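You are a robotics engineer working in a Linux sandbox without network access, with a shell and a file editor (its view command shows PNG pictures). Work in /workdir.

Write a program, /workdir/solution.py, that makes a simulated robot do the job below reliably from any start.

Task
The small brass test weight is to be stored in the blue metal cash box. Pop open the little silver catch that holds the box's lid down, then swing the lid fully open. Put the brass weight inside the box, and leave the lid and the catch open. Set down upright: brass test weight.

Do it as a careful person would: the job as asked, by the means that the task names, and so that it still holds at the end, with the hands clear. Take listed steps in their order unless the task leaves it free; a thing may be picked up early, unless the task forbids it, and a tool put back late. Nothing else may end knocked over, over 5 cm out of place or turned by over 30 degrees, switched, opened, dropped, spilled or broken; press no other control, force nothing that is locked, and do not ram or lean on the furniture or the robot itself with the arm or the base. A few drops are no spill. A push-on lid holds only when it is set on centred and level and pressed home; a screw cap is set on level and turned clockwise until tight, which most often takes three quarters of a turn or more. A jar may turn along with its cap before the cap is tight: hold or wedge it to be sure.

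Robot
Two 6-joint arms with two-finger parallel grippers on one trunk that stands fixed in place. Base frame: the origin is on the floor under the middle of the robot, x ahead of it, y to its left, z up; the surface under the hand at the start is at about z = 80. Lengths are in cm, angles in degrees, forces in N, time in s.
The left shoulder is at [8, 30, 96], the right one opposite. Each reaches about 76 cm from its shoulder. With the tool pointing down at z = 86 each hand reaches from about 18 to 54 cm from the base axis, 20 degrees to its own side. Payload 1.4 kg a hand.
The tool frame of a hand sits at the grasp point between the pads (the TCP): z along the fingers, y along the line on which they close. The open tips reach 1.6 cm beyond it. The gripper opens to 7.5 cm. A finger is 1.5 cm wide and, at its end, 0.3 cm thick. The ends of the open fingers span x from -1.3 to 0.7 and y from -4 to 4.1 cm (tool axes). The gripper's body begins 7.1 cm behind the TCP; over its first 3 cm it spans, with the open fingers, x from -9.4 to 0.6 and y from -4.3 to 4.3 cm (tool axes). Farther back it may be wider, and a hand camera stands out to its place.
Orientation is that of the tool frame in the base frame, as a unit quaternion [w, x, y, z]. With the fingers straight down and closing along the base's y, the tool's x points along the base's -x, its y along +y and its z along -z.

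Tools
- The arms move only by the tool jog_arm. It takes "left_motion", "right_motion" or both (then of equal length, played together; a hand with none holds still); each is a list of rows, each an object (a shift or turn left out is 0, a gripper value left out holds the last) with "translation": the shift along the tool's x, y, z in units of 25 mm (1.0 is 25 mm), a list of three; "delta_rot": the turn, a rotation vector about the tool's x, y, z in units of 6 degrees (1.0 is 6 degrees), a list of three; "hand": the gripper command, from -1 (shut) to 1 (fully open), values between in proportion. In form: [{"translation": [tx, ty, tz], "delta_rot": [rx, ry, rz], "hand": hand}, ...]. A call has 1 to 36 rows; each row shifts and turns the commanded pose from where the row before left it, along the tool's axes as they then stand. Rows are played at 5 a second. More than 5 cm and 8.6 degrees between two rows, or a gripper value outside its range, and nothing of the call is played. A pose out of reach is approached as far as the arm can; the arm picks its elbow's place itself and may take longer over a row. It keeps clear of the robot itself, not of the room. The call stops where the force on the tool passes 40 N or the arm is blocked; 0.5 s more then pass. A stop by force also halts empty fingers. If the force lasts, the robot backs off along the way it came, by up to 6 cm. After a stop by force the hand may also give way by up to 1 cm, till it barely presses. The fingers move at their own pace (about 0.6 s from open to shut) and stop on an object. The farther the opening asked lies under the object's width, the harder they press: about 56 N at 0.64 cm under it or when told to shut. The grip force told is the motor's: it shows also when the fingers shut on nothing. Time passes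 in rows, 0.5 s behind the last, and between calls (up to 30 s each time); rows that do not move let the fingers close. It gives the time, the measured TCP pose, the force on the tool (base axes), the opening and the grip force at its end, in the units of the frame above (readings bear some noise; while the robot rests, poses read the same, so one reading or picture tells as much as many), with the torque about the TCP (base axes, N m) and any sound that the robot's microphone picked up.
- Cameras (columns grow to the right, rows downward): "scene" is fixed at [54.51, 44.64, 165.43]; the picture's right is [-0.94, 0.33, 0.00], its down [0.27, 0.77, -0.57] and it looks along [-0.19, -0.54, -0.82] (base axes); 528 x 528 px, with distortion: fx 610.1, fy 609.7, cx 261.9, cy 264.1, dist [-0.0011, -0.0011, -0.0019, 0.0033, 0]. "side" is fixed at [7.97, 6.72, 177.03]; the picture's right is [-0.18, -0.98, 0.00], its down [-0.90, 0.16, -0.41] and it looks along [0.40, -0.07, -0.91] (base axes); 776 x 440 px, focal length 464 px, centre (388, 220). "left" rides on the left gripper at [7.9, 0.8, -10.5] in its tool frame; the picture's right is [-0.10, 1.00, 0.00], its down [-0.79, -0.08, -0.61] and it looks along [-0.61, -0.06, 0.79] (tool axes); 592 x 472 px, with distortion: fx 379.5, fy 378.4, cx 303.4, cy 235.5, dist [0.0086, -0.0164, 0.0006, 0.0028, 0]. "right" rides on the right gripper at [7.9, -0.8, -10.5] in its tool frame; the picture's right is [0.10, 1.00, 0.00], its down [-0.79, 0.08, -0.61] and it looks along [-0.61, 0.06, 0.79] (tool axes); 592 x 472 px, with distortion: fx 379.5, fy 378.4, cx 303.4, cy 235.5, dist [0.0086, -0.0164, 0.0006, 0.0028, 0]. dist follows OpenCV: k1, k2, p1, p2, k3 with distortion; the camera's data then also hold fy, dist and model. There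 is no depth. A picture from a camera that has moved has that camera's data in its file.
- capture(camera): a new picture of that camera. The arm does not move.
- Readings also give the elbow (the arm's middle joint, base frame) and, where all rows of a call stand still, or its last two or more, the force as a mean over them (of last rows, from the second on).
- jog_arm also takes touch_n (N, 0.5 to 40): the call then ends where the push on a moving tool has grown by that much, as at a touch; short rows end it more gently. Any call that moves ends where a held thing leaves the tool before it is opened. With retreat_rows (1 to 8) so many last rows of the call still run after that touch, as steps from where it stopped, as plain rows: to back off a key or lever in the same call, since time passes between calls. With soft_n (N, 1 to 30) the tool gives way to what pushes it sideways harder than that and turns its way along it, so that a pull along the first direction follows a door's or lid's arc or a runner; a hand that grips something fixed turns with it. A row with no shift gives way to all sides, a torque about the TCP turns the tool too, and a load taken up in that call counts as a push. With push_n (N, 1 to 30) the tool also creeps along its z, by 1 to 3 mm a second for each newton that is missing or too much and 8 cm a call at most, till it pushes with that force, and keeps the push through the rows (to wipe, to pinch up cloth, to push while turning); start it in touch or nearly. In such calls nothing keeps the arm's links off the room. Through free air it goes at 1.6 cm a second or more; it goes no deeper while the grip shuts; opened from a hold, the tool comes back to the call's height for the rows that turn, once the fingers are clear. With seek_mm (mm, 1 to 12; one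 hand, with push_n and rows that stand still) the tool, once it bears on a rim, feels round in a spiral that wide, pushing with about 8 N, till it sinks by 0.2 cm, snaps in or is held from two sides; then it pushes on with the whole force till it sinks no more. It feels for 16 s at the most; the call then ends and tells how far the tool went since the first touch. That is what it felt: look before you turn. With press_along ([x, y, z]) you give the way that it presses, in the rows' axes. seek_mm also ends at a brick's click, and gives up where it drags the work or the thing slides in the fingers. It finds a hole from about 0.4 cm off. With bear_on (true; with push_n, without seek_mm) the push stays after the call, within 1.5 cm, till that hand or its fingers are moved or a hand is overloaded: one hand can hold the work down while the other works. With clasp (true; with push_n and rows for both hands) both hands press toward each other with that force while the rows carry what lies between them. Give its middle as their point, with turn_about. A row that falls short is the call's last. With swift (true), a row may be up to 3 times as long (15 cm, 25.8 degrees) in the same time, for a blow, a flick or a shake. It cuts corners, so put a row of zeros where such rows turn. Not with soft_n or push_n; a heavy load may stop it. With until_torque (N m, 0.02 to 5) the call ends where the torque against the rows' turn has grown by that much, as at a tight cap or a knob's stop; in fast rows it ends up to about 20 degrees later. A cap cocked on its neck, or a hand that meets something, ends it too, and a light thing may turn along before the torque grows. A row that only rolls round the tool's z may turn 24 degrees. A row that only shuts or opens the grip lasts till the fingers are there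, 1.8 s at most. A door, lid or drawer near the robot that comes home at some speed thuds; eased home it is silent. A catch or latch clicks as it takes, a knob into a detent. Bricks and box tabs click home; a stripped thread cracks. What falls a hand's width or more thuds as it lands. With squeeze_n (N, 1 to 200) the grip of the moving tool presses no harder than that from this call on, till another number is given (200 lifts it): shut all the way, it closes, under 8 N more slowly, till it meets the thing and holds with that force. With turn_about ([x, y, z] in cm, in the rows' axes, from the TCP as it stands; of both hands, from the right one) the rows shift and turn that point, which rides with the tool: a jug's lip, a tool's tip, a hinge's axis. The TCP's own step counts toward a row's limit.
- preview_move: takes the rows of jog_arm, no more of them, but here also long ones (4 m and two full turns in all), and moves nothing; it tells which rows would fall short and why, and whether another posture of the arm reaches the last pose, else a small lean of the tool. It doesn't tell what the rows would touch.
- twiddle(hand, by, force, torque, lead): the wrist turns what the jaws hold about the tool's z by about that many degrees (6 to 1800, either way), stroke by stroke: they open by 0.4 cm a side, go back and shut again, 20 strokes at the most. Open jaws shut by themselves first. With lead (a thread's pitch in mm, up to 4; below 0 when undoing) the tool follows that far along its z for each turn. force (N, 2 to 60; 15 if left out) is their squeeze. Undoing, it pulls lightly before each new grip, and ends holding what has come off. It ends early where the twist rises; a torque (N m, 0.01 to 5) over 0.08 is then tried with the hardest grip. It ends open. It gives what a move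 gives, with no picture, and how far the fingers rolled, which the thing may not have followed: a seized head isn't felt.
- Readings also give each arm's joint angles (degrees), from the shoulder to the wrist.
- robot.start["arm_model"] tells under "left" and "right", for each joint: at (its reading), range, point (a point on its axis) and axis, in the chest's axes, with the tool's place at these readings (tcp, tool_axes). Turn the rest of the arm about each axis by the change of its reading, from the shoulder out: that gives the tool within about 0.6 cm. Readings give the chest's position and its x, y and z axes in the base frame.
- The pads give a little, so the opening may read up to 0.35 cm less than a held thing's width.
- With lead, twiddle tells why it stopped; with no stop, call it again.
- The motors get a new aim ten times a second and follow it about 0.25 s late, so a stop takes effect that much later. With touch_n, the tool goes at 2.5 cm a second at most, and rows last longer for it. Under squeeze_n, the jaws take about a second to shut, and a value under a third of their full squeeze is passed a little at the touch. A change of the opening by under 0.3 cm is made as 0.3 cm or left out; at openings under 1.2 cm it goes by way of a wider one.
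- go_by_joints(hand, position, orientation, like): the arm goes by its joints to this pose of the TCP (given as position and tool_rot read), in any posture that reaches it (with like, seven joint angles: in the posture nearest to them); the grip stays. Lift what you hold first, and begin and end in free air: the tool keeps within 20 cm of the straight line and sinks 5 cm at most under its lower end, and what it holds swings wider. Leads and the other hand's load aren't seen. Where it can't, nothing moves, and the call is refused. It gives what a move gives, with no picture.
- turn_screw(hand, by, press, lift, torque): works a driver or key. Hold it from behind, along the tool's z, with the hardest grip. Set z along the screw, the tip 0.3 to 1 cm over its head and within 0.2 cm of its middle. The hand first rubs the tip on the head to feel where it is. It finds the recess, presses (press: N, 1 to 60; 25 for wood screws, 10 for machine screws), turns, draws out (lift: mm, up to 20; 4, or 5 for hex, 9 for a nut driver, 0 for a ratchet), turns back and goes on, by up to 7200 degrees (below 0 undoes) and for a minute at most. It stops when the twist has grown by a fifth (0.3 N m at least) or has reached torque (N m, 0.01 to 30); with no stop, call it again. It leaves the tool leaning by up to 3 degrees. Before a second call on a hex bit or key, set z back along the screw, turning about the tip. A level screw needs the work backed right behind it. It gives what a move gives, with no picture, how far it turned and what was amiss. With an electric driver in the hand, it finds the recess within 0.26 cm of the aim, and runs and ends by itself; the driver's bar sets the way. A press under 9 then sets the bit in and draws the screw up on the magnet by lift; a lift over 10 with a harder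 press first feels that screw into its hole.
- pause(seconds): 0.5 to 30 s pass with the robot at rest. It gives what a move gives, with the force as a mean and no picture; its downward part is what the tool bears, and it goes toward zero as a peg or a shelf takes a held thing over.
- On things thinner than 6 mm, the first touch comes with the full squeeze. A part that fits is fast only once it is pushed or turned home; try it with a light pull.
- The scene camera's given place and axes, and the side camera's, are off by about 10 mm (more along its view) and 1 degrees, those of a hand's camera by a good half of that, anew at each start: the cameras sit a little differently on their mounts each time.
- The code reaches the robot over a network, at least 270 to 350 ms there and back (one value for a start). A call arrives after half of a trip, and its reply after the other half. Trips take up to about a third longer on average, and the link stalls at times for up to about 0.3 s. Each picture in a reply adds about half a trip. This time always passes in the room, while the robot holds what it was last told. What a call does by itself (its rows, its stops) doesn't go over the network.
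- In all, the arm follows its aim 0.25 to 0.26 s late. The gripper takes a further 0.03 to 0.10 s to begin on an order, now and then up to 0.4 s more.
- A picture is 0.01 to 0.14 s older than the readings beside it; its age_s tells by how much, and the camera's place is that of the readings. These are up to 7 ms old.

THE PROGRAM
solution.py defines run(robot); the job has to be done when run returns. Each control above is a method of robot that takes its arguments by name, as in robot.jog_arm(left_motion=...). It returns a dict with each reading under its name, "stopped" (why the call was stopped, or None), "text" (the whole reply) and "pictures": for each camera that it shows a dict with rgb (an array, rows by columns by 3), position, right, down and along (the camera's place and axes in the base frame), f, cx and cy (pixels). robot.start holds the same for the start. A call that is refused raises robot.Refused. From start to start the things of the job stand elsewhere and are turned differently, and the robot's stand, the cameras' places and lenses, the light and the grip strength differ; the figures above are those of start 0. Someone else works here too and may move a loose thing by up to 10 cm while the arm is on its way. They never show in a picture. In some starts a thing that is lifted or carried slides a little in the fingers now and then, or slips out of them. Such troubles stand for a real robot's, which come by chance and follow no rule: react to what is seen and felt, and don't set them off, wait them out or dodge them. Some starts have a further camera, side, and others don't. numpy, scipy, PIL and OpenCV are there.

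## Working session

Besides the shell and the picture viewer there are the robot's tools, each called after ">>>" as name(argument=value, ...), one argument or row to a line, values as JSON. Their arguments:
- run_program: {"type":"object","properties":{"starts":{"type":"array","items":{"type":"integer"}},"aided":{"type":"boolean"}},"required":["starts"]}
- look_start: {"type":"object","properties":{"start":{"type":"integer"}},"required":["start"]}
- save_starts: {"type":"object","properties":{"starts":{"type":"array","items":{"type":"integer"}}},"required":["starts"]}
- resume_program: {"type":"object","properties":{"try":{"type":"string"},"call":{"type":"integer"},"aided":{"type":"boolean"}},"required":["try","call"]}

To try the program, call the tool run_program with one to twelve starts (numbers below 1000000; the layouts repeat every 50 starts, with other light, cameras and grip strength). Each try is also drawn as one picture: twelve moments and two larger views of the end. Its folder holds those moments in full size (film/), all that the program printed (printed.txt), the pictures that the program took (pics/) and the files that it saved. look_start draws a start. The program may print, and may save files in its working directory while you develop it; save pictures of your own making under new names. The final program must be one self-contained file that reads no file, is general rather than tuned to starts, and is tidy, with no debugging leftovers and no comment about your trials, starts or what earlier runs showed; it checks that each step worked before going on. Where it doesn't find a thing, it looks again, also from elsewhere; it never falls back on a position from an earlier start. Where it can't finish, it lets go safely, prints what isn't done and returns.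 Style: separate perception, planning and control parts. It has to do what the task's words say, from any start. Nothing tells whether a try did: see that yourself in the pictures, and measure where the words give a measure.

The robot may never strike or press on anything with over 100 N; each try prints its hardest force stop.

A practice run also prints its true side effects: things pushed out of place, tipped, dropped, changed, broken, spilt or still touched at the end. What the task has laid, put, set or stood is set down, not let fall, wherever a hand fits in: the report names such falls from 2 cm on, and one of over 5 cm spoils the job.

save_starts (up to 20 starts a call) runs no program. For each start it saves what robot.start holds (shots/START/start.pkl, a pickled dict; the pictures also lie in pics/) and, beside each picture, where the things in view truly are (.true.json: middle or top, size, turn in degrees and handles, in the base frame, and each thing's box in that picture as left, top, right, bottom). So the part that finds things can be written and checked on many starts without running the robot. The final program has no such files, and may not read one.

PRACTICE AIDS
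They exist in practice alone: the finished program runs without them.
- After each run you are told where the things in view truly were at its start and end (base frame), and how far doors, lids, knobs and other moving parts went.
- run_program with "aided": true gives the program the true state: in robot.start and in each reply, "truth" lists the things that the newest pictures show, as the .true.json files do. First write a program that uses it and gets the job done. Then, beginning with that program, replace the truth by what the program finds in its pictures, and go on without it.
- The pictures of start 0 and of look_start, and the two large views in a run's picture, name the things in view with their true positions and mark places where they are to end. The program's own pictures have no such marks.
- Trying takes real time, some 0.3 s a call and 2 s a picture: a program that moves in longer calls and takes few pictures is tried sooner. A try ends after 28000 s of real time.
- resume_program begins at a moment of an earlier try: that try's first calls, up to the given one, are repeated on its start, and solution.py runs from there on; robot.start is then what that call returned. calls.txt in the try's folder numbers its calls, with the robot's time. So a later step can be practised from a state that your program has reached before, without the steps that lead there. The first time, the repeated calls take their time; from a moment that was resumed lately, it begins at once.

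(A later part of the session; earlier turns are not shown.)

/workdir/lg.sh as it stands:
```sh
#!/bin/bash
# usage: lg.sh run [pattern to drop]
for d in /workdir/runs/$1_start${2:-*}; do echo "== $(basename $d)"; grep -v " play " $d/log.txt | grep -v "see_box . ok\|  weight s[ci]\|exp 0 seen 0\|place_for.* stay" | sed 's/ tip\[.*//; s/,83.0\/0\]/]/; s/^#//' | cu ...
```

```bash
cd /workdir; grep "A step\|BAD\|heard\|Traceback" runs/031*/log.txt | cut -c1-190; ./lg.sh 031 154 | cut -c1-130 | tail -42
```

```text
runs/031_start154/log.txt:#95 see_box r BAD s0.49 c0.35 d0.59 sur0.3 box[63.3   2.59 11.1 ] lid0.0
runs/031_start154/log.txt:#204 PRINT A step failed: the left arm was stopped: stopped in row 5 (left hand): the held thing left the tool; the commanded pose is now the measured one. T[c80.0 
runs/031_start157/log.txt:#115 PRINT A step failed: the weight is not where it was. T[c80.0 l105.0 b52.1,-16.7,-37.0 w44.9,8.1,83.0/0]
runs/031_start158/log.txt:#44 see_box r BAD s0.49 c0.30 d0.61 sur1.2 box[ 55.58 -20.14  56.04] lid0.0
runs/031_start166/log.txt:#107 PRINT A step failed: the fingers have missed their hold on the box. T[c80.0 l-0.0 b56.4,-10.2,46.0 w46.2,19.0,83.0/0]
== 031_start154
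10 find_box True [64.33  2.24 11.39] lid0.0 edge0.0 home[0.0,-0] T[c0.0 l-0.0 b63.4,2.5,11.0 w54.6,33.2]
39 read_catch exp 0 seen 2 (12.4) asp2.0 -> 2 T[c1.2 l-0.0 b63.4,2.5,11.0 w54.6,33.2]
39 push_catch right -1.8 40-40
67 read_catch exp 16 seen 10 (10.2) asp2.0 -> 10 T[c10.3 l-0.0 b63.4,2.5,11.0 w54.6,33.2]
67 push_catch right -2.4 40-40
93 read_catch exp 13 seen 12 (12.9) asp2.0 -> 12 T[c13.7 l-0.0 b63.4,2.5,11.0 w54.6,33.2]
93 push_catch right -1.1 40-40
95 see_box r BAD s0.49 c0.35 d0.59 sur0.3 box[63.3   2.59 11.1 ] lid0.0
119 read_catch exp 13 seen 48 (14.5) asp2.0 -> 48 T[c49.5 l-0.0 b63.4,2.5,11.0 w54.6,33.2]
119 push_catch right -1.7 40-40
148 read_catch exp 80 seen 80 (11.5) asp2.0 -> 80 T[c80.0 l-0.0 b63.4,2.5,11.0 w54.6,33.2]
148 push_catch right -1.1 80-80
185 swing right w0.0 legs2 -0.4 T[c80.0 l105.0 b63.6,2.6,11.0 w54.6,33.2]
190 find_box True [63.42  3.09 11.59] lid105.0 edge40.8 home[0.2,-1] T[c80.0 l105.0 b63.6,2.6,11.0 w54.6,33.2]
192 open_lid 105.0 home[0.2,-1] T[c80.0 l105.0 b63.6,2.6,11.0 w54.6,33.2]
197  weight left 0.92 [54.97 34.19 82.53] up1
199  weight left 0.93 [54.56 34.04 82.83] up1
204 PRINT A step failed: the left arm was stopped: stopped in row 5 (left hand): the held thing left the tool; the commanded pose 
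206  load 0.95 shift[ 0.46 -0.07 -0.48] turn[0.   4.13 0.  ] T[c80.0 l105.0 b63.6,2.6,11.0 w53.1,32.7,83.1/0]
224  weight left 0.71 [52.93 32.93 82.48] up1
226  weight left 0.97 [52.97 33.17 82.47] up1
230 find_box True [63.53  3.05 11.5 ] lid105.0 edge40.8 home[0.2,-1] T[c80.0 l105.0 b63.6,2.6,11.0 w53.5,32.6]
233 find_box True [63.53  3.08 11.53] lid105.0 edge40.8 home[0.2,-1] T[c80.0 l105.0 b63.6,2.6,11.0 w53.5,32.6]
235 open_lid 105.0 home[0.2,-1] T[c80.0 l105.0 b63.6,2.6,11.0 w53.5,32.6]
238  weight left 0.89 [53.38 33.77 82.6 ] up1
240  weight left 0.90 [53.22 33.65 82.85] up1
249 pick_up l p-42 -1.1 [53.47 33.88] w3.82 strain[-0.03 -1.8  -1.14 -2.09  1.72 -0.08] T[c80.0 l105.0 b63.6,2.6,11.0 w53.2,32.7,9
250  load 0.93 shift[-0.19  0.01 -0.41] turn[-0.   -1.58  0.  ] T[c80.0 l105.0 b63.6,2.6,11.0 w53.2,32.7,90.1/1]
254  load 0.85 shift[ 0.08 -0.04 -0.27] turn[ 0.   -1.01  0.  ] T[c80.0 l105.0 b63.6,2.6,11.0 w55.6,0.8,93.1/19]
272  weight left 0.71 [68.09  2.22 82.89] up1
274  weight left 0.89 [60.19  1.78 83.06] up1
274 put_down l p-42 -2.0 [60.2   1.89] T[c80.0 l105.0 b63.6,2.6,11.0 w60.5,1.6,83.3/0]
277 find_box True [63.51  3.26 11.67] lid105.0 edge40.8 home[0.2,-1] T[c80.0 l105.0 b63.6,2.6,11.0 w60.5,1.6,83.3/0]
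277 PRINT The weight stands in the open box. T[c80.0 l105.0 b63.6,2.6,11.0 w60.5,1.6,83.3/0]
END calls 277 t482.4 cpu106 real658 T[c80.0 l105.0 b63.6,2.6,11.0 w60.5,1.6,83.3/0]
```

```bash
cd /workdir && cat src/*.py > solution.py && python3 -c "import solution" && wc -l solution.py && grep -n "#" solution.py | grep -v "# ====\|# ----" ; grep -n -i "truth\|open(\|pickle\|debug\|trial\|print(" solution.py; md5sum solution.py
```

```text
2610 solution.py
18:# Geometry
200:# The weight's body, neck and knob, each as rings of a radius at a height.
243:# Sections through a finger: z, then the x of its slanted side, then its thickness.
370:# Perception
374:# Nearer than this to the robot's axis there is only the robot itself.
376:# One finger's outline as its hand camera sees it, from the pad's plane: back edge, then slanted edge.
1095:# Planning
1301:    # Of each part, only this range of y counts: a finger that merely grazes a part slides off it.
1671:# Poses of the tool in the weight's frame: with the pads on its body, or on its knob for the longest reach.
1675:# How high the weight is lifted straight up at first, and in all on the counter and in the box.
1799:    # Pulls and turns that keep the box near its home, then some that have to be undone, each with its cost.
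1936:# Control
1954:    # How far friction makes each joint trail its command as a rule, and how far it may be driven against a load.
2124:# Up to this tilt in the fingers, the weight rights itself as it is set down.
2319:    def is_catch_open(self):
2324:        if not self.is_catch_open() and scene.lid < 1 and self.tries_left["stroke"] > 0:
2330:            while not self.is_catch_open() and self.may_try("stroke"):
2335:                if len(planner.failed_strokes) % 3 == 2 and not self.is_catch_open():
2386:    def is_lid_open(self):
2391:        while not self.is_lid_open() and self.may_try("swing"):
2404:            if self.is_lid_open():
2581:        if self.scene.find_box(self.fixed_views()) and not self.is_lid_open() and self.tries_left["swing"] > 0:
2585:        checks = {"the catch is not fully open": self.scene.catch > 69, "the lid is not fully open": self.is_lid_open(),
2598:        print(f"A step failed: {trouble}.")
2610:    print("; ".join(job.left_undone()) or "The weight stands in the open box.")
3c3c4cd1b3e4a9553c6b94fccb30625a  solution.py
```

>>> run_program(
  starts=[159,169,172,175,179,181,182,183,184,186],
)

```text
start 159: the program ran to its end; ended at 432 s after 210 calls; force stops 0; side effects: none; picture: runs/032_start159/film.png
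truly, at the start (base frame, cm): float box catch middle [63.4, -11.5, 85.5], turned to 0.0 degrees (shut 0.0, open 80.0); float box lid middle [54.7, -12.5, 87.9], turned to -0.0 degrees (shut 0.0, open 105.0); brass test weight middle [39.3, 24.2, 83.0], turned 41.0 degrees; float box middle [54.5, -12.7, 83.7], turned 99.0 degrees; print key middle [71.5, 38.0, 85.8], slid to -0.0 (shut 0.0, open 0.4); scale power switch middle [73.8, 30.8, 85.8], turned to -9.0 degrees (shut 9.0, open -9.0); onion key middle [71.5, 44.4, 85.8], slid to -0.0 (shut 0.0, open 0.4); label printer middle [74.6, 22.1, 83.6], turned -90.0 degrees; lime key middle [71.5, 49.0, 85.8], slid to -0.0 (shut 0.0, open 0.4); tare key middle [75.9, 39.0, 85.8], slid to -0.0 (shut 0.0, open 0.4); chilli key middle [75.9, 44.4, 85.8], slid to -0.0 (shut 0.0, open 0.4); avocado key middle [71.5, 53.6, 85.8], slid to -0.0 (shut 0.0, open 0.4); label roll lid middle [79.5, 22.1, 87.6], turned to -0.0 degrees (shut 0.0, open 105.0); cucumber key middle [75.9, 49.0, 85.8], slid to -0.0 (shut 0.0, open 0.4); tomato key middle [75.9, 53.6, 85.8], slid to -0.0 (shut 0.0, open 0.4)
truly, at the end (base frame, cm): float box catch middle [59.7, -10.2, 84.7], turned to 80.0 degrees (shut 0.0, open 80.0); float box lid middle [41.8, -17.1, 95.8], turned to 105.0 degrees (shut 0.0, open 105.0); brass test weight middle [48.9, -7.9, 83.3], turned -65.0 degrees; float box top [51.2, -13.2, 80.3], turned 114.0 degrees; float box middle [51.2, -13.2, 83.7], turned 114.0 degrees
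truly, parts that move: float box catch turns from 0 (shut) to 80 (open) degrees: 0 at the start, 0 to 80 on the way, 80 at the end; float box lid turns from 0 (shut) to 105 (open) degrees: -0 at the start, -0 to 105 on the way, 105 at the end; print key slides from 0 (shut) to 4 (open) mm: -0 at the start, -0 to -0 on the way, -0 at the end; scale power switch turns from 9 (shut) to -9 (open) degrees: -9 at the start, -9 to -9 on the way, -9 at the end; onion key slides from 0 (shut) to 4 (open) mm: -0 at the start, -0 to -0 on the way, -0 at the end; lime key slides from 0 (shut) to 4 (open) mm: -0 at the start, -0 to -0 on the way, -0 at the end; tare key slides from 0 (shut) to 4 (open) mm: -0 at the start, -0 to -0 on the way, -0 at the end; chilli key slides from 0 (shut) to 4 (open) mm: -0 at the start, -0 to -0 on the way, -0 at the end
The weight stands in the open box.

start 169: the program ran to its end; ended at 442 s after 225 calls; force stops 0; side effects: none; picture: runs/032_start169/film.png
truly, at the start (base frame, cm): float box catch middle [65.0, -3.7, 85.5], turned to 0.0 degrees (shut 0.0, open 80.0); float box lid middle [58.0, -9.0, 87.9], turned to -0.0 degrees (shut 0.0, open 105.0); brass test weight middle [44.0, 22.3, 83.0], turned -143.0 degrees; float box middle [58.0, -9.3, 83.7], turned 130.0 degrees; print key middle [71.5, 43.0, 85.8], slid to -0.0 (shut 0.0, open 0.4); scale power switch middle [73.8, 35.8, 85.8], turned to -9.0 degrees (shut 9.0, open -9.0); label printer middle [74.6, 27.1, 83.6], turned -90.0 degrees; onion key middle [71.5, 49.4, 85.8], slid to -0.0 (shut 0.0, open 0.4); tare key middle [75.9, 44.0, 85.8], slid to -0.0 (shut 0.0, open 0.4); label roll lid middle [79.5, 27.1, 87.6], turned to -0.0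 degrees (shut 0.0, open 105.0); lime key middle [71.5, 54.0, 85.8], slid to -0.0 (shut 0.0, open 0.4); chilli key middle [75.9, 49.4, 85.8], slid to -0.0 (shut 0.0, open 0.4); avocado key middle [71.5, 58.6, 85.8], slid to -0.0 (shut 0.0, open 0.4); cucumber key middle [75.9, 54.0, 85.8], slid to -0.0 (shut 0.0, open 0.4)
truly, at the end (base frame, cm): float box catch middle [62.5, -3.6, 84.7], turned to 80.0 degrees (shut 0.0, open 80.0); float box lid middle [52.2, -19.7, 95.8], turned to 105.0 degrees (shut 0.0, open 105.0); brass test weight middle [50.1, -7.0, 83.3], turned 153.0 degrees; float box top [57.4, -11.0, 80.3], turned 150.0 degrees
truly, parts that move: float box catch turns from 0 (shut) to 80 (open) degrees: 0 at the start, 0 to 80 on the way, 80 at the end; float box lid turns from 0 (shut) to 105 (open) degrees: -0 at the start, -0 to 105 on the way, 105 at the end; print key slides from 0 (shut) to 4 (open) mm: -0 at the start, -0 to -0 on the way, -0 at the end; scale power switch turns from 9 (shut) to -9 (open) degrees: -9 at the start, -9 to -9 on the way, -9 at the end; onion key slides from 0 (shut) to 4 (open) mm: -0 at the start, -0 to -0 on the way, -0 at the end; tare key slides from 0 (shut) to 4 (open) mm: -0 at the start, -0 to -0 on the way, -0 at the end; label roll lid turns from 0 (shut) to 105 (open) degrees: -0 at the start, -0 to -0 on the way, -0 at the end; lime key slides from 0 (shut) to 4 (open) mm: -0 at the start, -0 to -0 on the way, -0 at the end
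A step failed: the left arm was stopped: stopped in row 6 (left hand): the held thing left the tool; the commanded pose is now the measured one.
The weight stands in the open box.

start 172: the program ran to its end; ended at 323 s after 176 calls; force stops 0; side effects: none; picture: runs/032_start172/film.png
truly, at the start (base frame, cm): float box catch middle [68.3, -2.6, 85.5], turned to 0.0 degrees (shut 0.0, open 80.0); float box lid middle [64.2, -10.4, 87.9], turned to -0.0 degrees (shut 0.0, open 105.0); brass test weight middle [48.8, 16.2, 83.0], turned -151.0 degrees; float box middle [64.3, -10.7, 83.7], turned 155.0 degrees; label printer middle [79.6, 22.1, 83.6], turned -90.0 degrees
truly, at the end (base frame, cm): float box catch middle [63.6, -2.9, 84.7], turned to 80.0 degrees (shut 0.0, open 80.0); float box lid middle [61.1, -21.9, 95.8], turned to 105.0 degrees (shut 0.0, open 105.0); brass test weight middle [58.1, -12.2, 83.3], turned 157.0 degrees; float box top [62.1, -11.8, 80.3], turned 175.0 degrees
truly, parts that move: float box catch turns from 0 (shut) to 80 (open) degrees: 0 at the start, 0 to 80 on the way, 80 at the end; float box lid turns from 0 (shut) to 105 (open) degrees: -0 at the start, -0 to 105 on the way, 105 at the end; label roll lid turns from 0 (shut) to 105 (open) degrees: -0 at the start, -0 to -0 on the way, -0 at the end; dial scale needle turns from -45 (shut) to 390 (open) degrees: 0.2 at the start, 0.2 to 0.2 on the way, 0.2 at the end; dial scale plate slides from -2 (shut) to 21 (open) mm: 0 at the start, 0 to 0 on the way, 0 at the end; onion key slides from 0 (shut) to 4 (open) mm: -0 at the start, -0 to -0 on the way, -0 at the end; chilli key slides from 0 (shut) to 4 (open) mm: -0 at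 the start, -0 to -0 on the way, -0 at the end; zero key slides from 0 (shut) to 4 (open) mm: -0 at the start, -0 to -0 on the way, -0 at the end
The weight stands in the open box.

start 175: the program ran to its end; ended at 1350 s after 611 calls; force stops 0; side effects: test weight tipped; test weight on the floor; test weight was dropped, not set down; picture: runs/032_start175/film.png
truly, at the start (base frame, cm): float box catch middle [66.2, -18.5, 85.5], turned to 0.0 degrees (shut 0.0, open 80.0); float box lid middle [57.8, -16.0, 87.9], turned to -0.0 degrees (shut 0.0, open 105.0); brass test weight middle [43.6, 22.1, 83.0], turned 93.0 degrees; float box middle [57.5, -16.1, 83.7], turned 76.0 degrees; print key middle [71.5, 28.0, 85.8], slid to -0.0 (shut 0.0, open 0.4); onion key middle [71.5, 34.4, 85.8], slid to -0.0 (shut 0.0, open 0.4); lime key middle [71.5, 39.0, 85.8], slid to -0.0 (shut 0.0, open 0.4); scale power switch middle [73.8, 20.8, 85.8], turned to -9.0 degrees (shut 9.0, open -9.0); tare key middle [75.9, 29.0, 85.8], slid to -0.0 (shut 0.0, open 0.4); chilli key middle [75.9, 34.4, 85.8], slid to -0.0 (shut 0.0, open 0.4); label printer middle [74.6, 12.1, 83.6], turned -90.0 degrees; label roll lid middle [79.5, 12.1, 87.6], turned to -0.0 degrees (shut 0.0, open 105.0)
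truly, at the end (base frame, cm): float box catch middle [64.0, -19.7, 84.7], turned to 78.4 degrees (shut 0.0, open 80.0); float box lid middle [46.4, -12.0, 95.8], turned to 105.0 degrees (shut 0.0, open 105.0); brass test weight middle [22.6, 23.7, 1.9], turned 146.0 degrees; float box top [55.9, -15.8, 80.3], turned 69.0 degrees; float box middle [55.9, -15.8, 83.7], turned 69.0 degrees
truly, parts that move: float box catch turns from 0 (shut) to 80 (open) degrees: 0 at the start, 0 to 78.4 on the way, 78.4 at the end; float box lid turns from 0 (shut) to 105 (open) degrees: -0 at the start, -0 to 105 on the way, 105 at the end; print key slides from 0 (shut) to 4 (open) mm: -0 at the start, -0 to -0 on the way, -0 at the end; onion key slides from 0 (shut) to 4 (open) mm: -0 at the start, -0 to -0 on the way, -0 at the end; lime key slides from 0 (shut) to 4 (open) mm: -0 at the start, -0 to -0 on the way, -0 at the end; scale power switch turns from 9 (shut) to -9 (open) degrees: -9 at the start, -9 to -9 on the way, -9 at the end; tare key slides from 0 (shut) to 4 (open) mm: -0 at the start, -0 to -0 on the way, -0 at the end; chilli key slides from 0 (shut) to 4 (open) mm: -0 at the start, -0 to -0 on the way, -0 at the end
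A step failed: the left arm was stopped: stopped in row 3 (left hand): the held thing left the tool; the commanded pose is now the measured one.
A step failed: the weight was not found.
A step failed: the weight was not found.
A step failed: the weight was not found.
A step failed: the weight was not found.
A step failed: the weight was not found.
A step failed: the weight was not found.
A step failed: the weight was not found.
A step failed: the weight was not found.
A step failed: the weight was not found.
A step failed: the weight was not found.
A step failed: the weight was not found.
A step failed: the weight was not found.
A step failed: the weight was not found.
A step failed: the weight was not found.
A step failed: the weight was not found.
the weight is not set down in the box

start 179: the program ran to its end; ended at 477 s after 232 calls; force stops 0; side effects: none; picture: runs/032_start179/film.png
truly, at the start (base frame, cm): float box catch middle [66.8, -9.6, 85.5], turned to 0.0 degrees (shut 0.0, open 80.0); float box lid middle [58.5, -12.1, 87.9], turned to -0.0 degrees (shut 0.0, open 105.0); brass test weight middle [51.1, 10.4, 83.0], turned 101.0 degrees; float box middle [58.3, -12.4, 83.7], turned 110.0 degrees; print key middle [71.5, 33.0, 85.8], slid to -0.0 (shut 0.0, open 0.4); scale power switch middle [73.8, 25.8, 85.8], turned to -9.0 degrees (shut 9.0, open -9.0); tare key middle [75.9, 34.0, 85.8], slid to -0.0 (shut 0.0, open 0.4); label printer middle [74.6, 17.1, 83.6], turned -90.0 degrees; label roll lid middle [79.5, 17.1, 87.6], turned to -0.0 degrees (shut 0.0, open 105.0)
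truly, at the end (base frame, cm): float box catch middle [62.6, -8.8, 84.7], turned to 80.0 degrees (shut 0.0, open 80.0); float box lid middle [46.6, -19.4, 95.8], turned to 105.0 degrees (shut 0.0, open 105.0); brass test weight middle [51.6, -10.5, 83.3], turned 131.0 degrees; float box top [54.9, -13.6, 80.3], turned 126.0 degrees; float box middle [54.9, -13.6, 83.7], turned 126.0 degrees
truly, parts that move: float box catch turns from 0 (shut) to 80 (open) degrees: 0 at the start, 0 to 80 on the way, 80 at the end; float box lid turns from 0 (shut) to 105 (open) degrees: -0 at the start, -0 to 105 on the way, 105 at the end; print key slides from 0 (shut) to 4 (open) mm: -0 at the start, -0 to -0 on the way, -0 at the end; scale power switch turns from 9 (shut) to -9 (open) degrees: -9 at the start, -9 to -9 on the way, -9 at the end; tare key slides from 0 (shut) to 4 (open) mm: -0 at the start, -0 to -0 on the way, -0 at the end; label roll lid turns from 0 (shut) to 105 (open) degrees: -0 at the start, -0 to -0 on the way, -0 at the end; onion key slides from 0 (shut) to 4 (open) mm: -0 at the start, -0 to -0 on the way, -0 at the end; dial scale needle turns from -45 (shut) to 390 (open) degrees: 0.2 at the start, 0.2 to 0.2 on the way, 0.2 at the end
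The weight stands in the open box.

start 181: the program ran to its end; ended at 411 s after 228 calls; force stops 0; side effects: none; picture: runs/032_start181/film.png
truly, at the start (base frame, cm): float box catch middle [61.8, -14.6, 85.5], turned to 0.0 degrees (shut 0.0, open 80.0); float box lid middle [53.7, -11.3, 87.9], turned to -0.0 degrees (shut 0.0, open 105.0); brass test weight middle [49.0, 27.1, 83.0], turned 51.0 degrees; float box middle [53.4, -11.4, 83.7], turned 71.0 degrees; print key middle [76.5, 33.0, 85.8], slid to -0.0 (shut 0.0, open 0.4); onion key middle [76.5, 39.4, 85.8], slid to -0.0 (shut 0.0, open 0.4); scale power switch middle [78.8, 25.8, 85.8], turned to -9.0 degrees (shut 9.0, open -9.0); lime key middle [76.5, 44.0, 85.8], slid to -0.0 (shut 0.0, open 0.4); avocado key middle [76.5, 48.6, 85.8], slid to -0.0 (shut 0.0, open 0.4); tare key middle [80.9, 34.0, 85.8], slid to -0.0 (shut 0.0, open 0.4); label printer middle [79.6, 17.1, 83.6], turned -90.0 degrees; chilli key middle [80.9, 39.4, 85.8], slid to -0.0 (shut 0.0, open 0.4); cucumber key middle [80.9, 44.0, 85.8], slid to -0.0 (shut 0.0, open 0.4)
truly, at the end (base frame, cm): float box catch middle [60.6, -14.3, 84.7], turned to 80.0 degrees (shut 0.0, open 80.0); float box lid middle [42.5, -7.9, 95.8], turned to 105.0 degrees (shut 0.0, open 105.0); brass test weight middle [54.2, -5.7, 83.3], turned 86.0 degrees; float box top [52.2, -11.0, 80.3], turned 73.0 degrees; float box middle [52.2, -11.0, 83.7], turned 73.0 degrees
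truly, parts that move: float box catch turns from 0 (shut) to 80 (open) degrees: 0 at the start, 0 to 80 on the way, 80 at the end; float box lid turns from 0 (shut) to 105 (open) degrees: -0 at the start, -0 to 105 on the way, 105 at the end; print key slides from 0 (shut) to 4 (open) mm: -0 at the start, -0 to -0 on the way, -0 at the end; onion key slides from 0 (shut) to 4 (open) mm: -0 at the start, -0 to -0 on the way, -0 at the end; scale power switch turns from 9 (shut) to -9 (open) degrees: -9 at the start, -9 to -9 on the way, -9 at the end; lime key slides from 0 (shut) to 4 (open) mm: -0 at the start, -0 to -0 on the way, -0 at the end; avocado key slides from 0 (shut) to 4 (open) mm: -0 at the start, -0 to -0 on the way, -0 at the end; tare key slides from 0 (shut) to 4 (open) mm: -0 at the start, -0 to -0 on the way, -0 at the end
The weight stands in the open box.

start 182: the program ran to its end; ended at 272 s after 152 calls; force stops 0; side effects: none; picture: runs/032_start182/film.png
truly, at the start (base frame, cm): float box catch middle [55.7, -14.4, 85.5], turned to 0.0 degrees (shut 0.0, open 80.0); float box lid middle [55.1, -5.6, 87.9], turned to -0.0 degrees (shut 0.0, open 105.0); brass test weight middle [57.6, 23.3, 83.0], turned 120.0 degrees; float box middle [54.9, -5.4, 83.7], turned 7.0 degrees; print key middle [71.5, 43.0, 85.8], slid to -0.0 (shut 0.0, open 0.4); scale power switch middle [73.8, 35.8, 85.8], turned to -9.0 degrees (shut 9.0, open -9.0); label printer middle [74.6, 27.1, 83.6], turned -90.0 degrees; onion key middle [71.5, 49.4, 85.8], slid to -0.0 (shut 0.0, open 0.4); tare key middle [75.9, 44.0, 85.8], slid to -0.0 (shut 0.0, open 0.4); label roll lid middle [79.5, 27.1, 87.6], turned to -0.0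 degrees (shut 0.0, open 105.0); lime key middle [71.5, 54.0, 85.8], slid to -0.0 (shut 0.0, open 0.4); chilli key middle [75.9, 49.4, 85.8], slid to -0.0 (shut 0.0, open 0.4); avocado key middle [71.5, 58.6, 85.8], slid to -0.0 (shut 0.0, open 0.4); cucumber key middle [75.9, 54.0, 85.8], slid to -0.0 (shut 0.0, open 0.4)
truly, at the end (base frame, cm): float box catch middle [54.8, -14.3, 84.7], turned to 80.0 degrees (shut 0.0, open 80.0); float box lid middle [53.8, 4.8, 95.8], turned to 105.0 degrees (shut 0.0, open 105.0); brass test weight middle [51.8, -6.1, 83.3], turned 105.0 degrees; float box top [54.6, -5.3, 80.3], turned 5.0 degrees
truly, parts that move: float box catch turns from 0 (shut) to 80 (open) degrees: 0 at the start, 0 to 80 on the way, 80 at the end; float box lid turns from 0 (shut) to 105 (open) degrees: -0 at the start, -0 to 105 on the way, 105 at the end; print key slides from 0 (shut) to 4 (open) mm: -0 at the start, -0 to -0 on the way, -0 at the end; scale power switch turns from 9 (shut) to -9 (open) degrees: -9 at the start, -9 to -9 on the way, -9 at the end; onion key slides from 0 (shut) to 4 (open) mm: -0 at the start, -0 to -0 on the way, -0 at the end; tare key slides from 0 (shut) to 4 (open) mm: -0 at the start, -0 to -0 on the way, -0 at the end; label roll lid turns from 0 (shut) to 105 (open) degrees: -0 at the start, -0 to -0 on the way, -0 at the end; lime key slides from 0 (shut) to 4 (open) mm: -0 at the start, -0 to -0 on the way, -0 at the end
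The weight stands in the open box.

start 183: the program ran to its end; ended at 400 s after 193 calls; force stops 0; side effects: none; picture: runs/032_start183/film.png
truly, at the start (base frame, cm): float box catch middle [65.8, -6.7, 85.5], turned to 0.0 degrees (shut 0.0, open 80.0); float box lid middle [57.0, -6.9, 87.9], turned to -0.0 degrees (shut 0.0, open 105.0); brass test weight middle [63.6, 26.2, 83.0], turned -21.0 degrees; float box middle [56.8, -7.1, 83.7], turned 94.0 degrees; print key middle [81.5, 38.0, 85.8], slid to -0.0 (shut 0.0, open 0.4); scale power switch middle [83.8, 30.8, 85.8], turned to -9.0 degrees (shut 9.0, open -9.0); onion key middle [81.5, 44.4, 85.8], slid to -0.0 (shut 0.0, open 0.4)
truly, at the end (base frame, cm): float box catch middle [64.3, -7.1, 84.7], turned to 80.0 degrees (shut 0.0, open 80.0); float box lid middle [45.2, -8.4, 95.8], turned to 105.0 degrees (shut 0.0, open 105.0); brass test weight middle [54.5, -4.2, 83.3], turned -112.0 degrees; float box top [55.3, -7.4, 80.3], turned 97.0 degrees
truly, parts that move: float box catch turns from 0 (shut) to 80 (open) degrees: 0 at the start, 0 to 80 on the way, 80 at the end; float box lid turns from 0 (shut) to 105 (open) degrees: -0 at the start, -0 to 105 on the way, 105 at the end; print key slides from 0 (shut) to 4 (open) mm: -0 at the start, -0 to -0 on the way, -0 at the end; scale power switch turns from 9 (shut) to -9 (open) degrees: -9 at the start, -9 to -9 on the way, -9 at the end; onion key slides from 0 (shut) to 4 (open) mm: -0 at the start, -0 to -0 on the way, -0 at the end; label roll lid turns from 0 (shut) to 105 (open) degrees: -0 at the start, -0 to -0 on the way, -0 at the end; dial scale needle turns from -45 (shut) to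 390 (open) degrees: 0.2 at the start, 0.2 to 0.2 on the way, 0.2 at the end; tare key slides from 0 (shut) to 4 (open) mm: -0 at the start, -0 to -0 on the way, -0 at the end
The weight stands in the open box.

start 184: the program ran to its end; ended at 340 s after 193 calls; force stops 0; side effects: none; picture: runs/032_start184/film.png
truly, at the start (base frame, cm): float box catch middle [52.5, -15.4, 85.5], turned to 0.0 degrees (shut 0.0, open 80.0); float box lid middle [48.9, -7.4, 87.9], turned to -0.0 degrees (shut 0.0, open 105.0); brass test weight middle [48.8, 15.0, 83.0], turned -42.0 degrees; float box middle [48.6, -7.3, 83.7], turned 27.0 degrees; print key middle [66.5, 38.0, 85.8], slid to -0.0 (shut 0.0, open 0.4); scale power switch middle [68.8, 30.8, 85.8], turned to -9.0 degrees (shut 9.0, open -9.0); onion key middle [66.5, 44.4, 85.8], slid to -0.0 (shut 0.0, open 0.4); label printer middle [69.6, 22.1, 83.6], turned -90.0 degrees; tare key middle [70.9, 39.0, 85.8], slid to -0.0 (shut 0.0, open 0.4); lime key middle [66.5, 49.0, 85.8], slid to -0.0 (shut 0.0, open 0.4); chilli key middle [70.9, 44.4, 85.8], slid to -0.0 (shut 0.0, open 0.4); avocado key middle [66.5, 53.6, 85.8], slid to -0.0 (shut 0.0, open 0.4); label roll lid middle [74.5, 22.1, 87.6], turned to -0.0 degrees (shut 0.0, open 105.0); cucumber key middle [70.9, 49.0, 85.8], slid to -0.0 (shut 0.0, open 0.4); tomato key middle [70.9, 53.6, 85.8], slid to -0.0 (shut 0.0, open 0.4); price scale middle [79.8, 42.0, 96.7], turned -90.0 degrees
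truly, at the end (base frame, cm): float box catch middle [52.6, -15.3, 84.7], turned to 80.0 degrees (shut 0.0, open 80.0); float box lid middle [44.3, 2.0, 95.8], turned to 105.0 degrees (shut 0.0, open 105.0); brass test weight middle [48.7, -9.6, 83.3], turned -27.0 degrees; float box top [48.9, -7.0, 80.3], turned 28.0 degrees; onion key middle [66.5, 44.4, 85.8], slid to -0.0 (shut 0.0, open 0.4); print key middle [66.5, 38.0, 85.8], slid to -0.0 (shut 0.0, open 0.4); lime key middle [66.5, 49.0, 85.8], slid to -0.0 (shut 0.0, open 0.4); avocado key middle [66.5, 53.6, 85.8], slid to -0.0 (shut 0.0, open 0.4); scale power switch middle [68.8, 30.8, 85.8], turned to -9.0 degrees (shut 9.0, open -9.0)
truly, parts that move: float box catch turns from 0 (shut) to 80 (open) degrees: 0 at the start, 0 to 80 on the way, 80 at the end; float box lid turns from 0 (shut) to 105 (open) degrees: -0 at the start, -0 to 105 on the way, 105 at the end; print key slides from 0 (shut) to 4 (open) mm: -0 at the start, -0 to -0 on the way, -0 at the end; scale power switch turns from 9 (shut) to -9 (open) degrees: -9 at the start, -9 to -9 on the way, -9 at the end; onion key slides from 0 (shut) to 4 (open) mm: -0 at the start, -0 to -0 on the way, -0 at the end; tare key slides from 0 (shut) to 4 (open) mm: -0 at the start, -0 to -0 on the way, -0 at the end; lime key slides from 0 (shut) to 4 (open) mm: -0 at the start, -0 to -0 on the way, -0 at the end; chilli key slides from 0 (shut) to 4 (open) mm: -0 at the start, -0 to -0 on the way, -0 at the end
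The weight stands in the open box.

start 186: the program ran to its end; ended at 466 s after 265 calls; force stops 0; side effects: none; picture: runs/032_start186/film.png
truly, at the start (base frame, cm): float box catch middle [69.3, -6.6, 85.5], turned to 0.0 degrees (shut 0.0, open 80.0); float box lid middle [62.7, -0.8, 87.9], turned to -0.0 degrees (shut 0.0, open 105.0); brass test weight middle [53.8, 34.0, 83.0], turned -145.0 degrees; float box middle [62.4, -0.8, 83.7], turned 52.0 degrees; print key middle [76.5, 38.0, 85.8], slid to -0.0 (shut 0.0, open 0.4); scale power switch middle [78.8, 30.8, 85.8], turned to -9.0 degrees (shut 9.0, open -9.0); onion key middle [76.5, 44.4, 85.8], slid to -0.0 (shut 0.0, open 0.4); label printer middle [79.6, 22.1, 83.6], turned -90.0 degrees; lime key middle [76.5, 49.0, 85.8], slid to -0.0 (shut 0.0, open 0.4); tare key middle [80.9, 39.0, 85.8], slid to -0.0 (shut 0.0, open 0.4); chilli key middle [80.9, 44.4, 85.8], slid to -0.0 (shut 0.0, open 0.4); avocado key middle [76.5, 53.6, 85.8], slid to -0.0 (shut 0.0, open 0.4)
truly, at the end (base frame, cm): float box catch middle [66.3, -6.8, 84.7], turned to 80.0 degrees (shut 0.0, open 80.0); float box lid middle [53.8, 7.8, 95.8], turned to 105.0 degrees (shut 0.0, open 105.0); brass test weight middle [56.3, -4.6, 83.3], turned -168.0 degrees; float box top [60.6, 0.3, 80.3], turned 43.0 degrees
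truly, parts that move: float box catch turns from 0 (shut) to 80 (open) degrees: 0 at the start, 0 to 80 on the way, 80 at the end; float box lid turns from 0 (shut) to 105 (open) degrees: -0 at the start, -0 to 105 on the way, 105 at the end; print key slides from 0 (shut) to 4 (open) mm: -0 at the start, -0 to -0 on the way, -0 at the end; scale power switch turns from 9 (shut) to -9 (open) degrees: -9 at the start, -9 to -9 on the way, -9 at the end; onion key slides from 0 (shut) to 4 (open) mm: -0 at the start, -0 to -0 on the way, -0 at the end; lime key slides from 0 (shut) to 4 (open) mm: -0 at the start, -0 to -0 on the way, -0 at the end; tare key slides from 0 (shut) to 4 (open) mm: -0 at the start, -0 to -0 on the way, -0 at the end; chilli key slides from 0 (shut) to 4 (open) mm: -0 at the start, -0 to -0 on the way, -0 at the end
The weight stands in the open box.
```

```bash
cd /workdir && ls && ls runs/032_start175 && cat runs/032_start175/printed.txt | head -40 && cut -c1-260 runs/032_start175/calls.txt | head -120
```

```text
dev
lg.sh
loads.pkl
mk.sh
mont.py
pics
runs
shots
solution.py
src
src_014
src_027
src_029
start0
tab.py
v
zoom.py
calls.txt
film
film.png
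pics
printed.txt
solution.py
A step failed: the left arm was stopped: stopped in row 3 (left hand): the held thing left the tool; the commanded pose is now the measured one.
A step failed: the weight was not found.
A step failed: the weight was not found.
A step failed: the weight was not found.
A step failed: the weight was not found.
A step failed: the weight was not found.
A step failed: the weight was not found.
A step failed: the weight was not found.
A step failed: the weight was not found.
A step failed: the weight was not found.
A step failed: the weight was not found.
A step failed: the weight was not found.
A step failed: the weight was not found.
A step failed: the weight was not found.
A step failed: the weight was not found.
A step failed: the weight was not found.
the weight is not set down in the box
1 3.3 s jog_arm
2 3.6 s capture
3 6.0 s jog_arm
4 6.4 s capture
5 9.5 s jog_arm
6 9.8 s capture
7 12.4 s jog_arm
8 12.7 s capture
9 13.5 s capture
10 14.0 s capture
11 17.2 s capture
12 17.7 s capture
13 18.2 s capture
14 18.6 s capture
15 36.6 s jog_arm
16 36.9 s capture
17 39.2 s jog_arm
18 41.5 s jog_arm
19 41.9 s capture
20 44.1 s jog_arm
21 44.4 s capture
22 45.9 s jog_arm
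23 47.0 s jog_arm
24 48.0 s jog_arm
25 50.0 s jog_arm
26 52.2 s jog_arm
27 53.8 s jog_arm
28 55.7 s jog_arm
29 56.7 s jog_arm
30 57.8 s jog_arm
31 59.0 s jog_arm
32 60.5 s jog_arm
33 62.1 s jog_arm
34 66.9 s jog_arm
35 67.2 s capture
36 72.1 s jog_arm
37 72.3 s capture
38 72.9 s capture
39 75.9 s capture
40 76.3 s capture
41 85.0 s jog_arm
42 91.2 s jog_arm
43 91.5 s capture
44 96.9 s jog_arm
45 97.2 s capture
46 100.0 s jog_arm
47 100.3 s capture
48 102.3 s jog_arm
49 103.4 s jog_arm
50 104.4 s jog_arm
51 105.4 s jog_arm
52 106.4 s jog_arm
53 107.4 s jog_arm
54 108.5 s jog_arm
55 109.5 s jog_arm
56 110.5 s jog_arm
57 111.5 s jog_arm
58 112.5 s jog_arm
59 113.5 s jog_arm
60 114.5 s jog_arm
61 115.6 s jog_arm
62 116.7 s jog_arm
63 117.7 s jog_arm
64 120.3 s jog_arm
65 121.9 s jog_arm
66 124.0 s jog_arm
67 124.4 s capture
68 130.8 s jog_arm
69 131.2 s capture
70 133.7 s jog_arm
71 134.0 s capture
72 135.4 s jog_arm
73 136.5 s jog_arm
74 137.5 s jog_arm
75 138.5 s jog_arm
76 139.5 s jog_arm
77 140.6 s jog_arm
78 141.6 s jog_arm
79 142.6 s jog_arm
80 143.6 s jog_arm
81 144.7 s jog_arm
82 145.7 s jog_arm
83 146.7 s jog_arm
84 147.7 s jog_arm
85 148.8 s jog_arm
86 149.8 s jog_arm
87 150.9 s jog_arm
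88 153.4 s jog_arm
89 155.1 s jog_arm
90 157.1 s jog_arm
91 157.4 s capture
92 162.5 s jog_arm
93 169.4 s jog_arm
94 169.7 s capture
95 171.8 s jog_arm
96 172.1 s capture
97 173.5 s jog_arm
98 174.6 s jog_arm
99 176.7 s jog_arm
100 177.8 s jog_arm
101 180.6 s jog_arm
102 182.2 s jog_arm
103 184.1 s jog_arm
104 185.7 s jog_arm
105 187.5 s jog_arm
106 189.1 s jog_arm
107 190.7 s jog_arm
108 192.3 s jog_arm
109 194.0 s jog_arm
110 195.7 s jog_arm
111 197.3 s jog_arm
112 198.3 s jog_arm
113 199.3 s jog_arm
114 200.3 s jog_arm
115 201.6 s jog_arm
116 203.0 s jog_arm
117 204.7 s jog_arm
118 211.8 s jog_arm
119 212.2 s capture
120 226.8 s jog_arm
```

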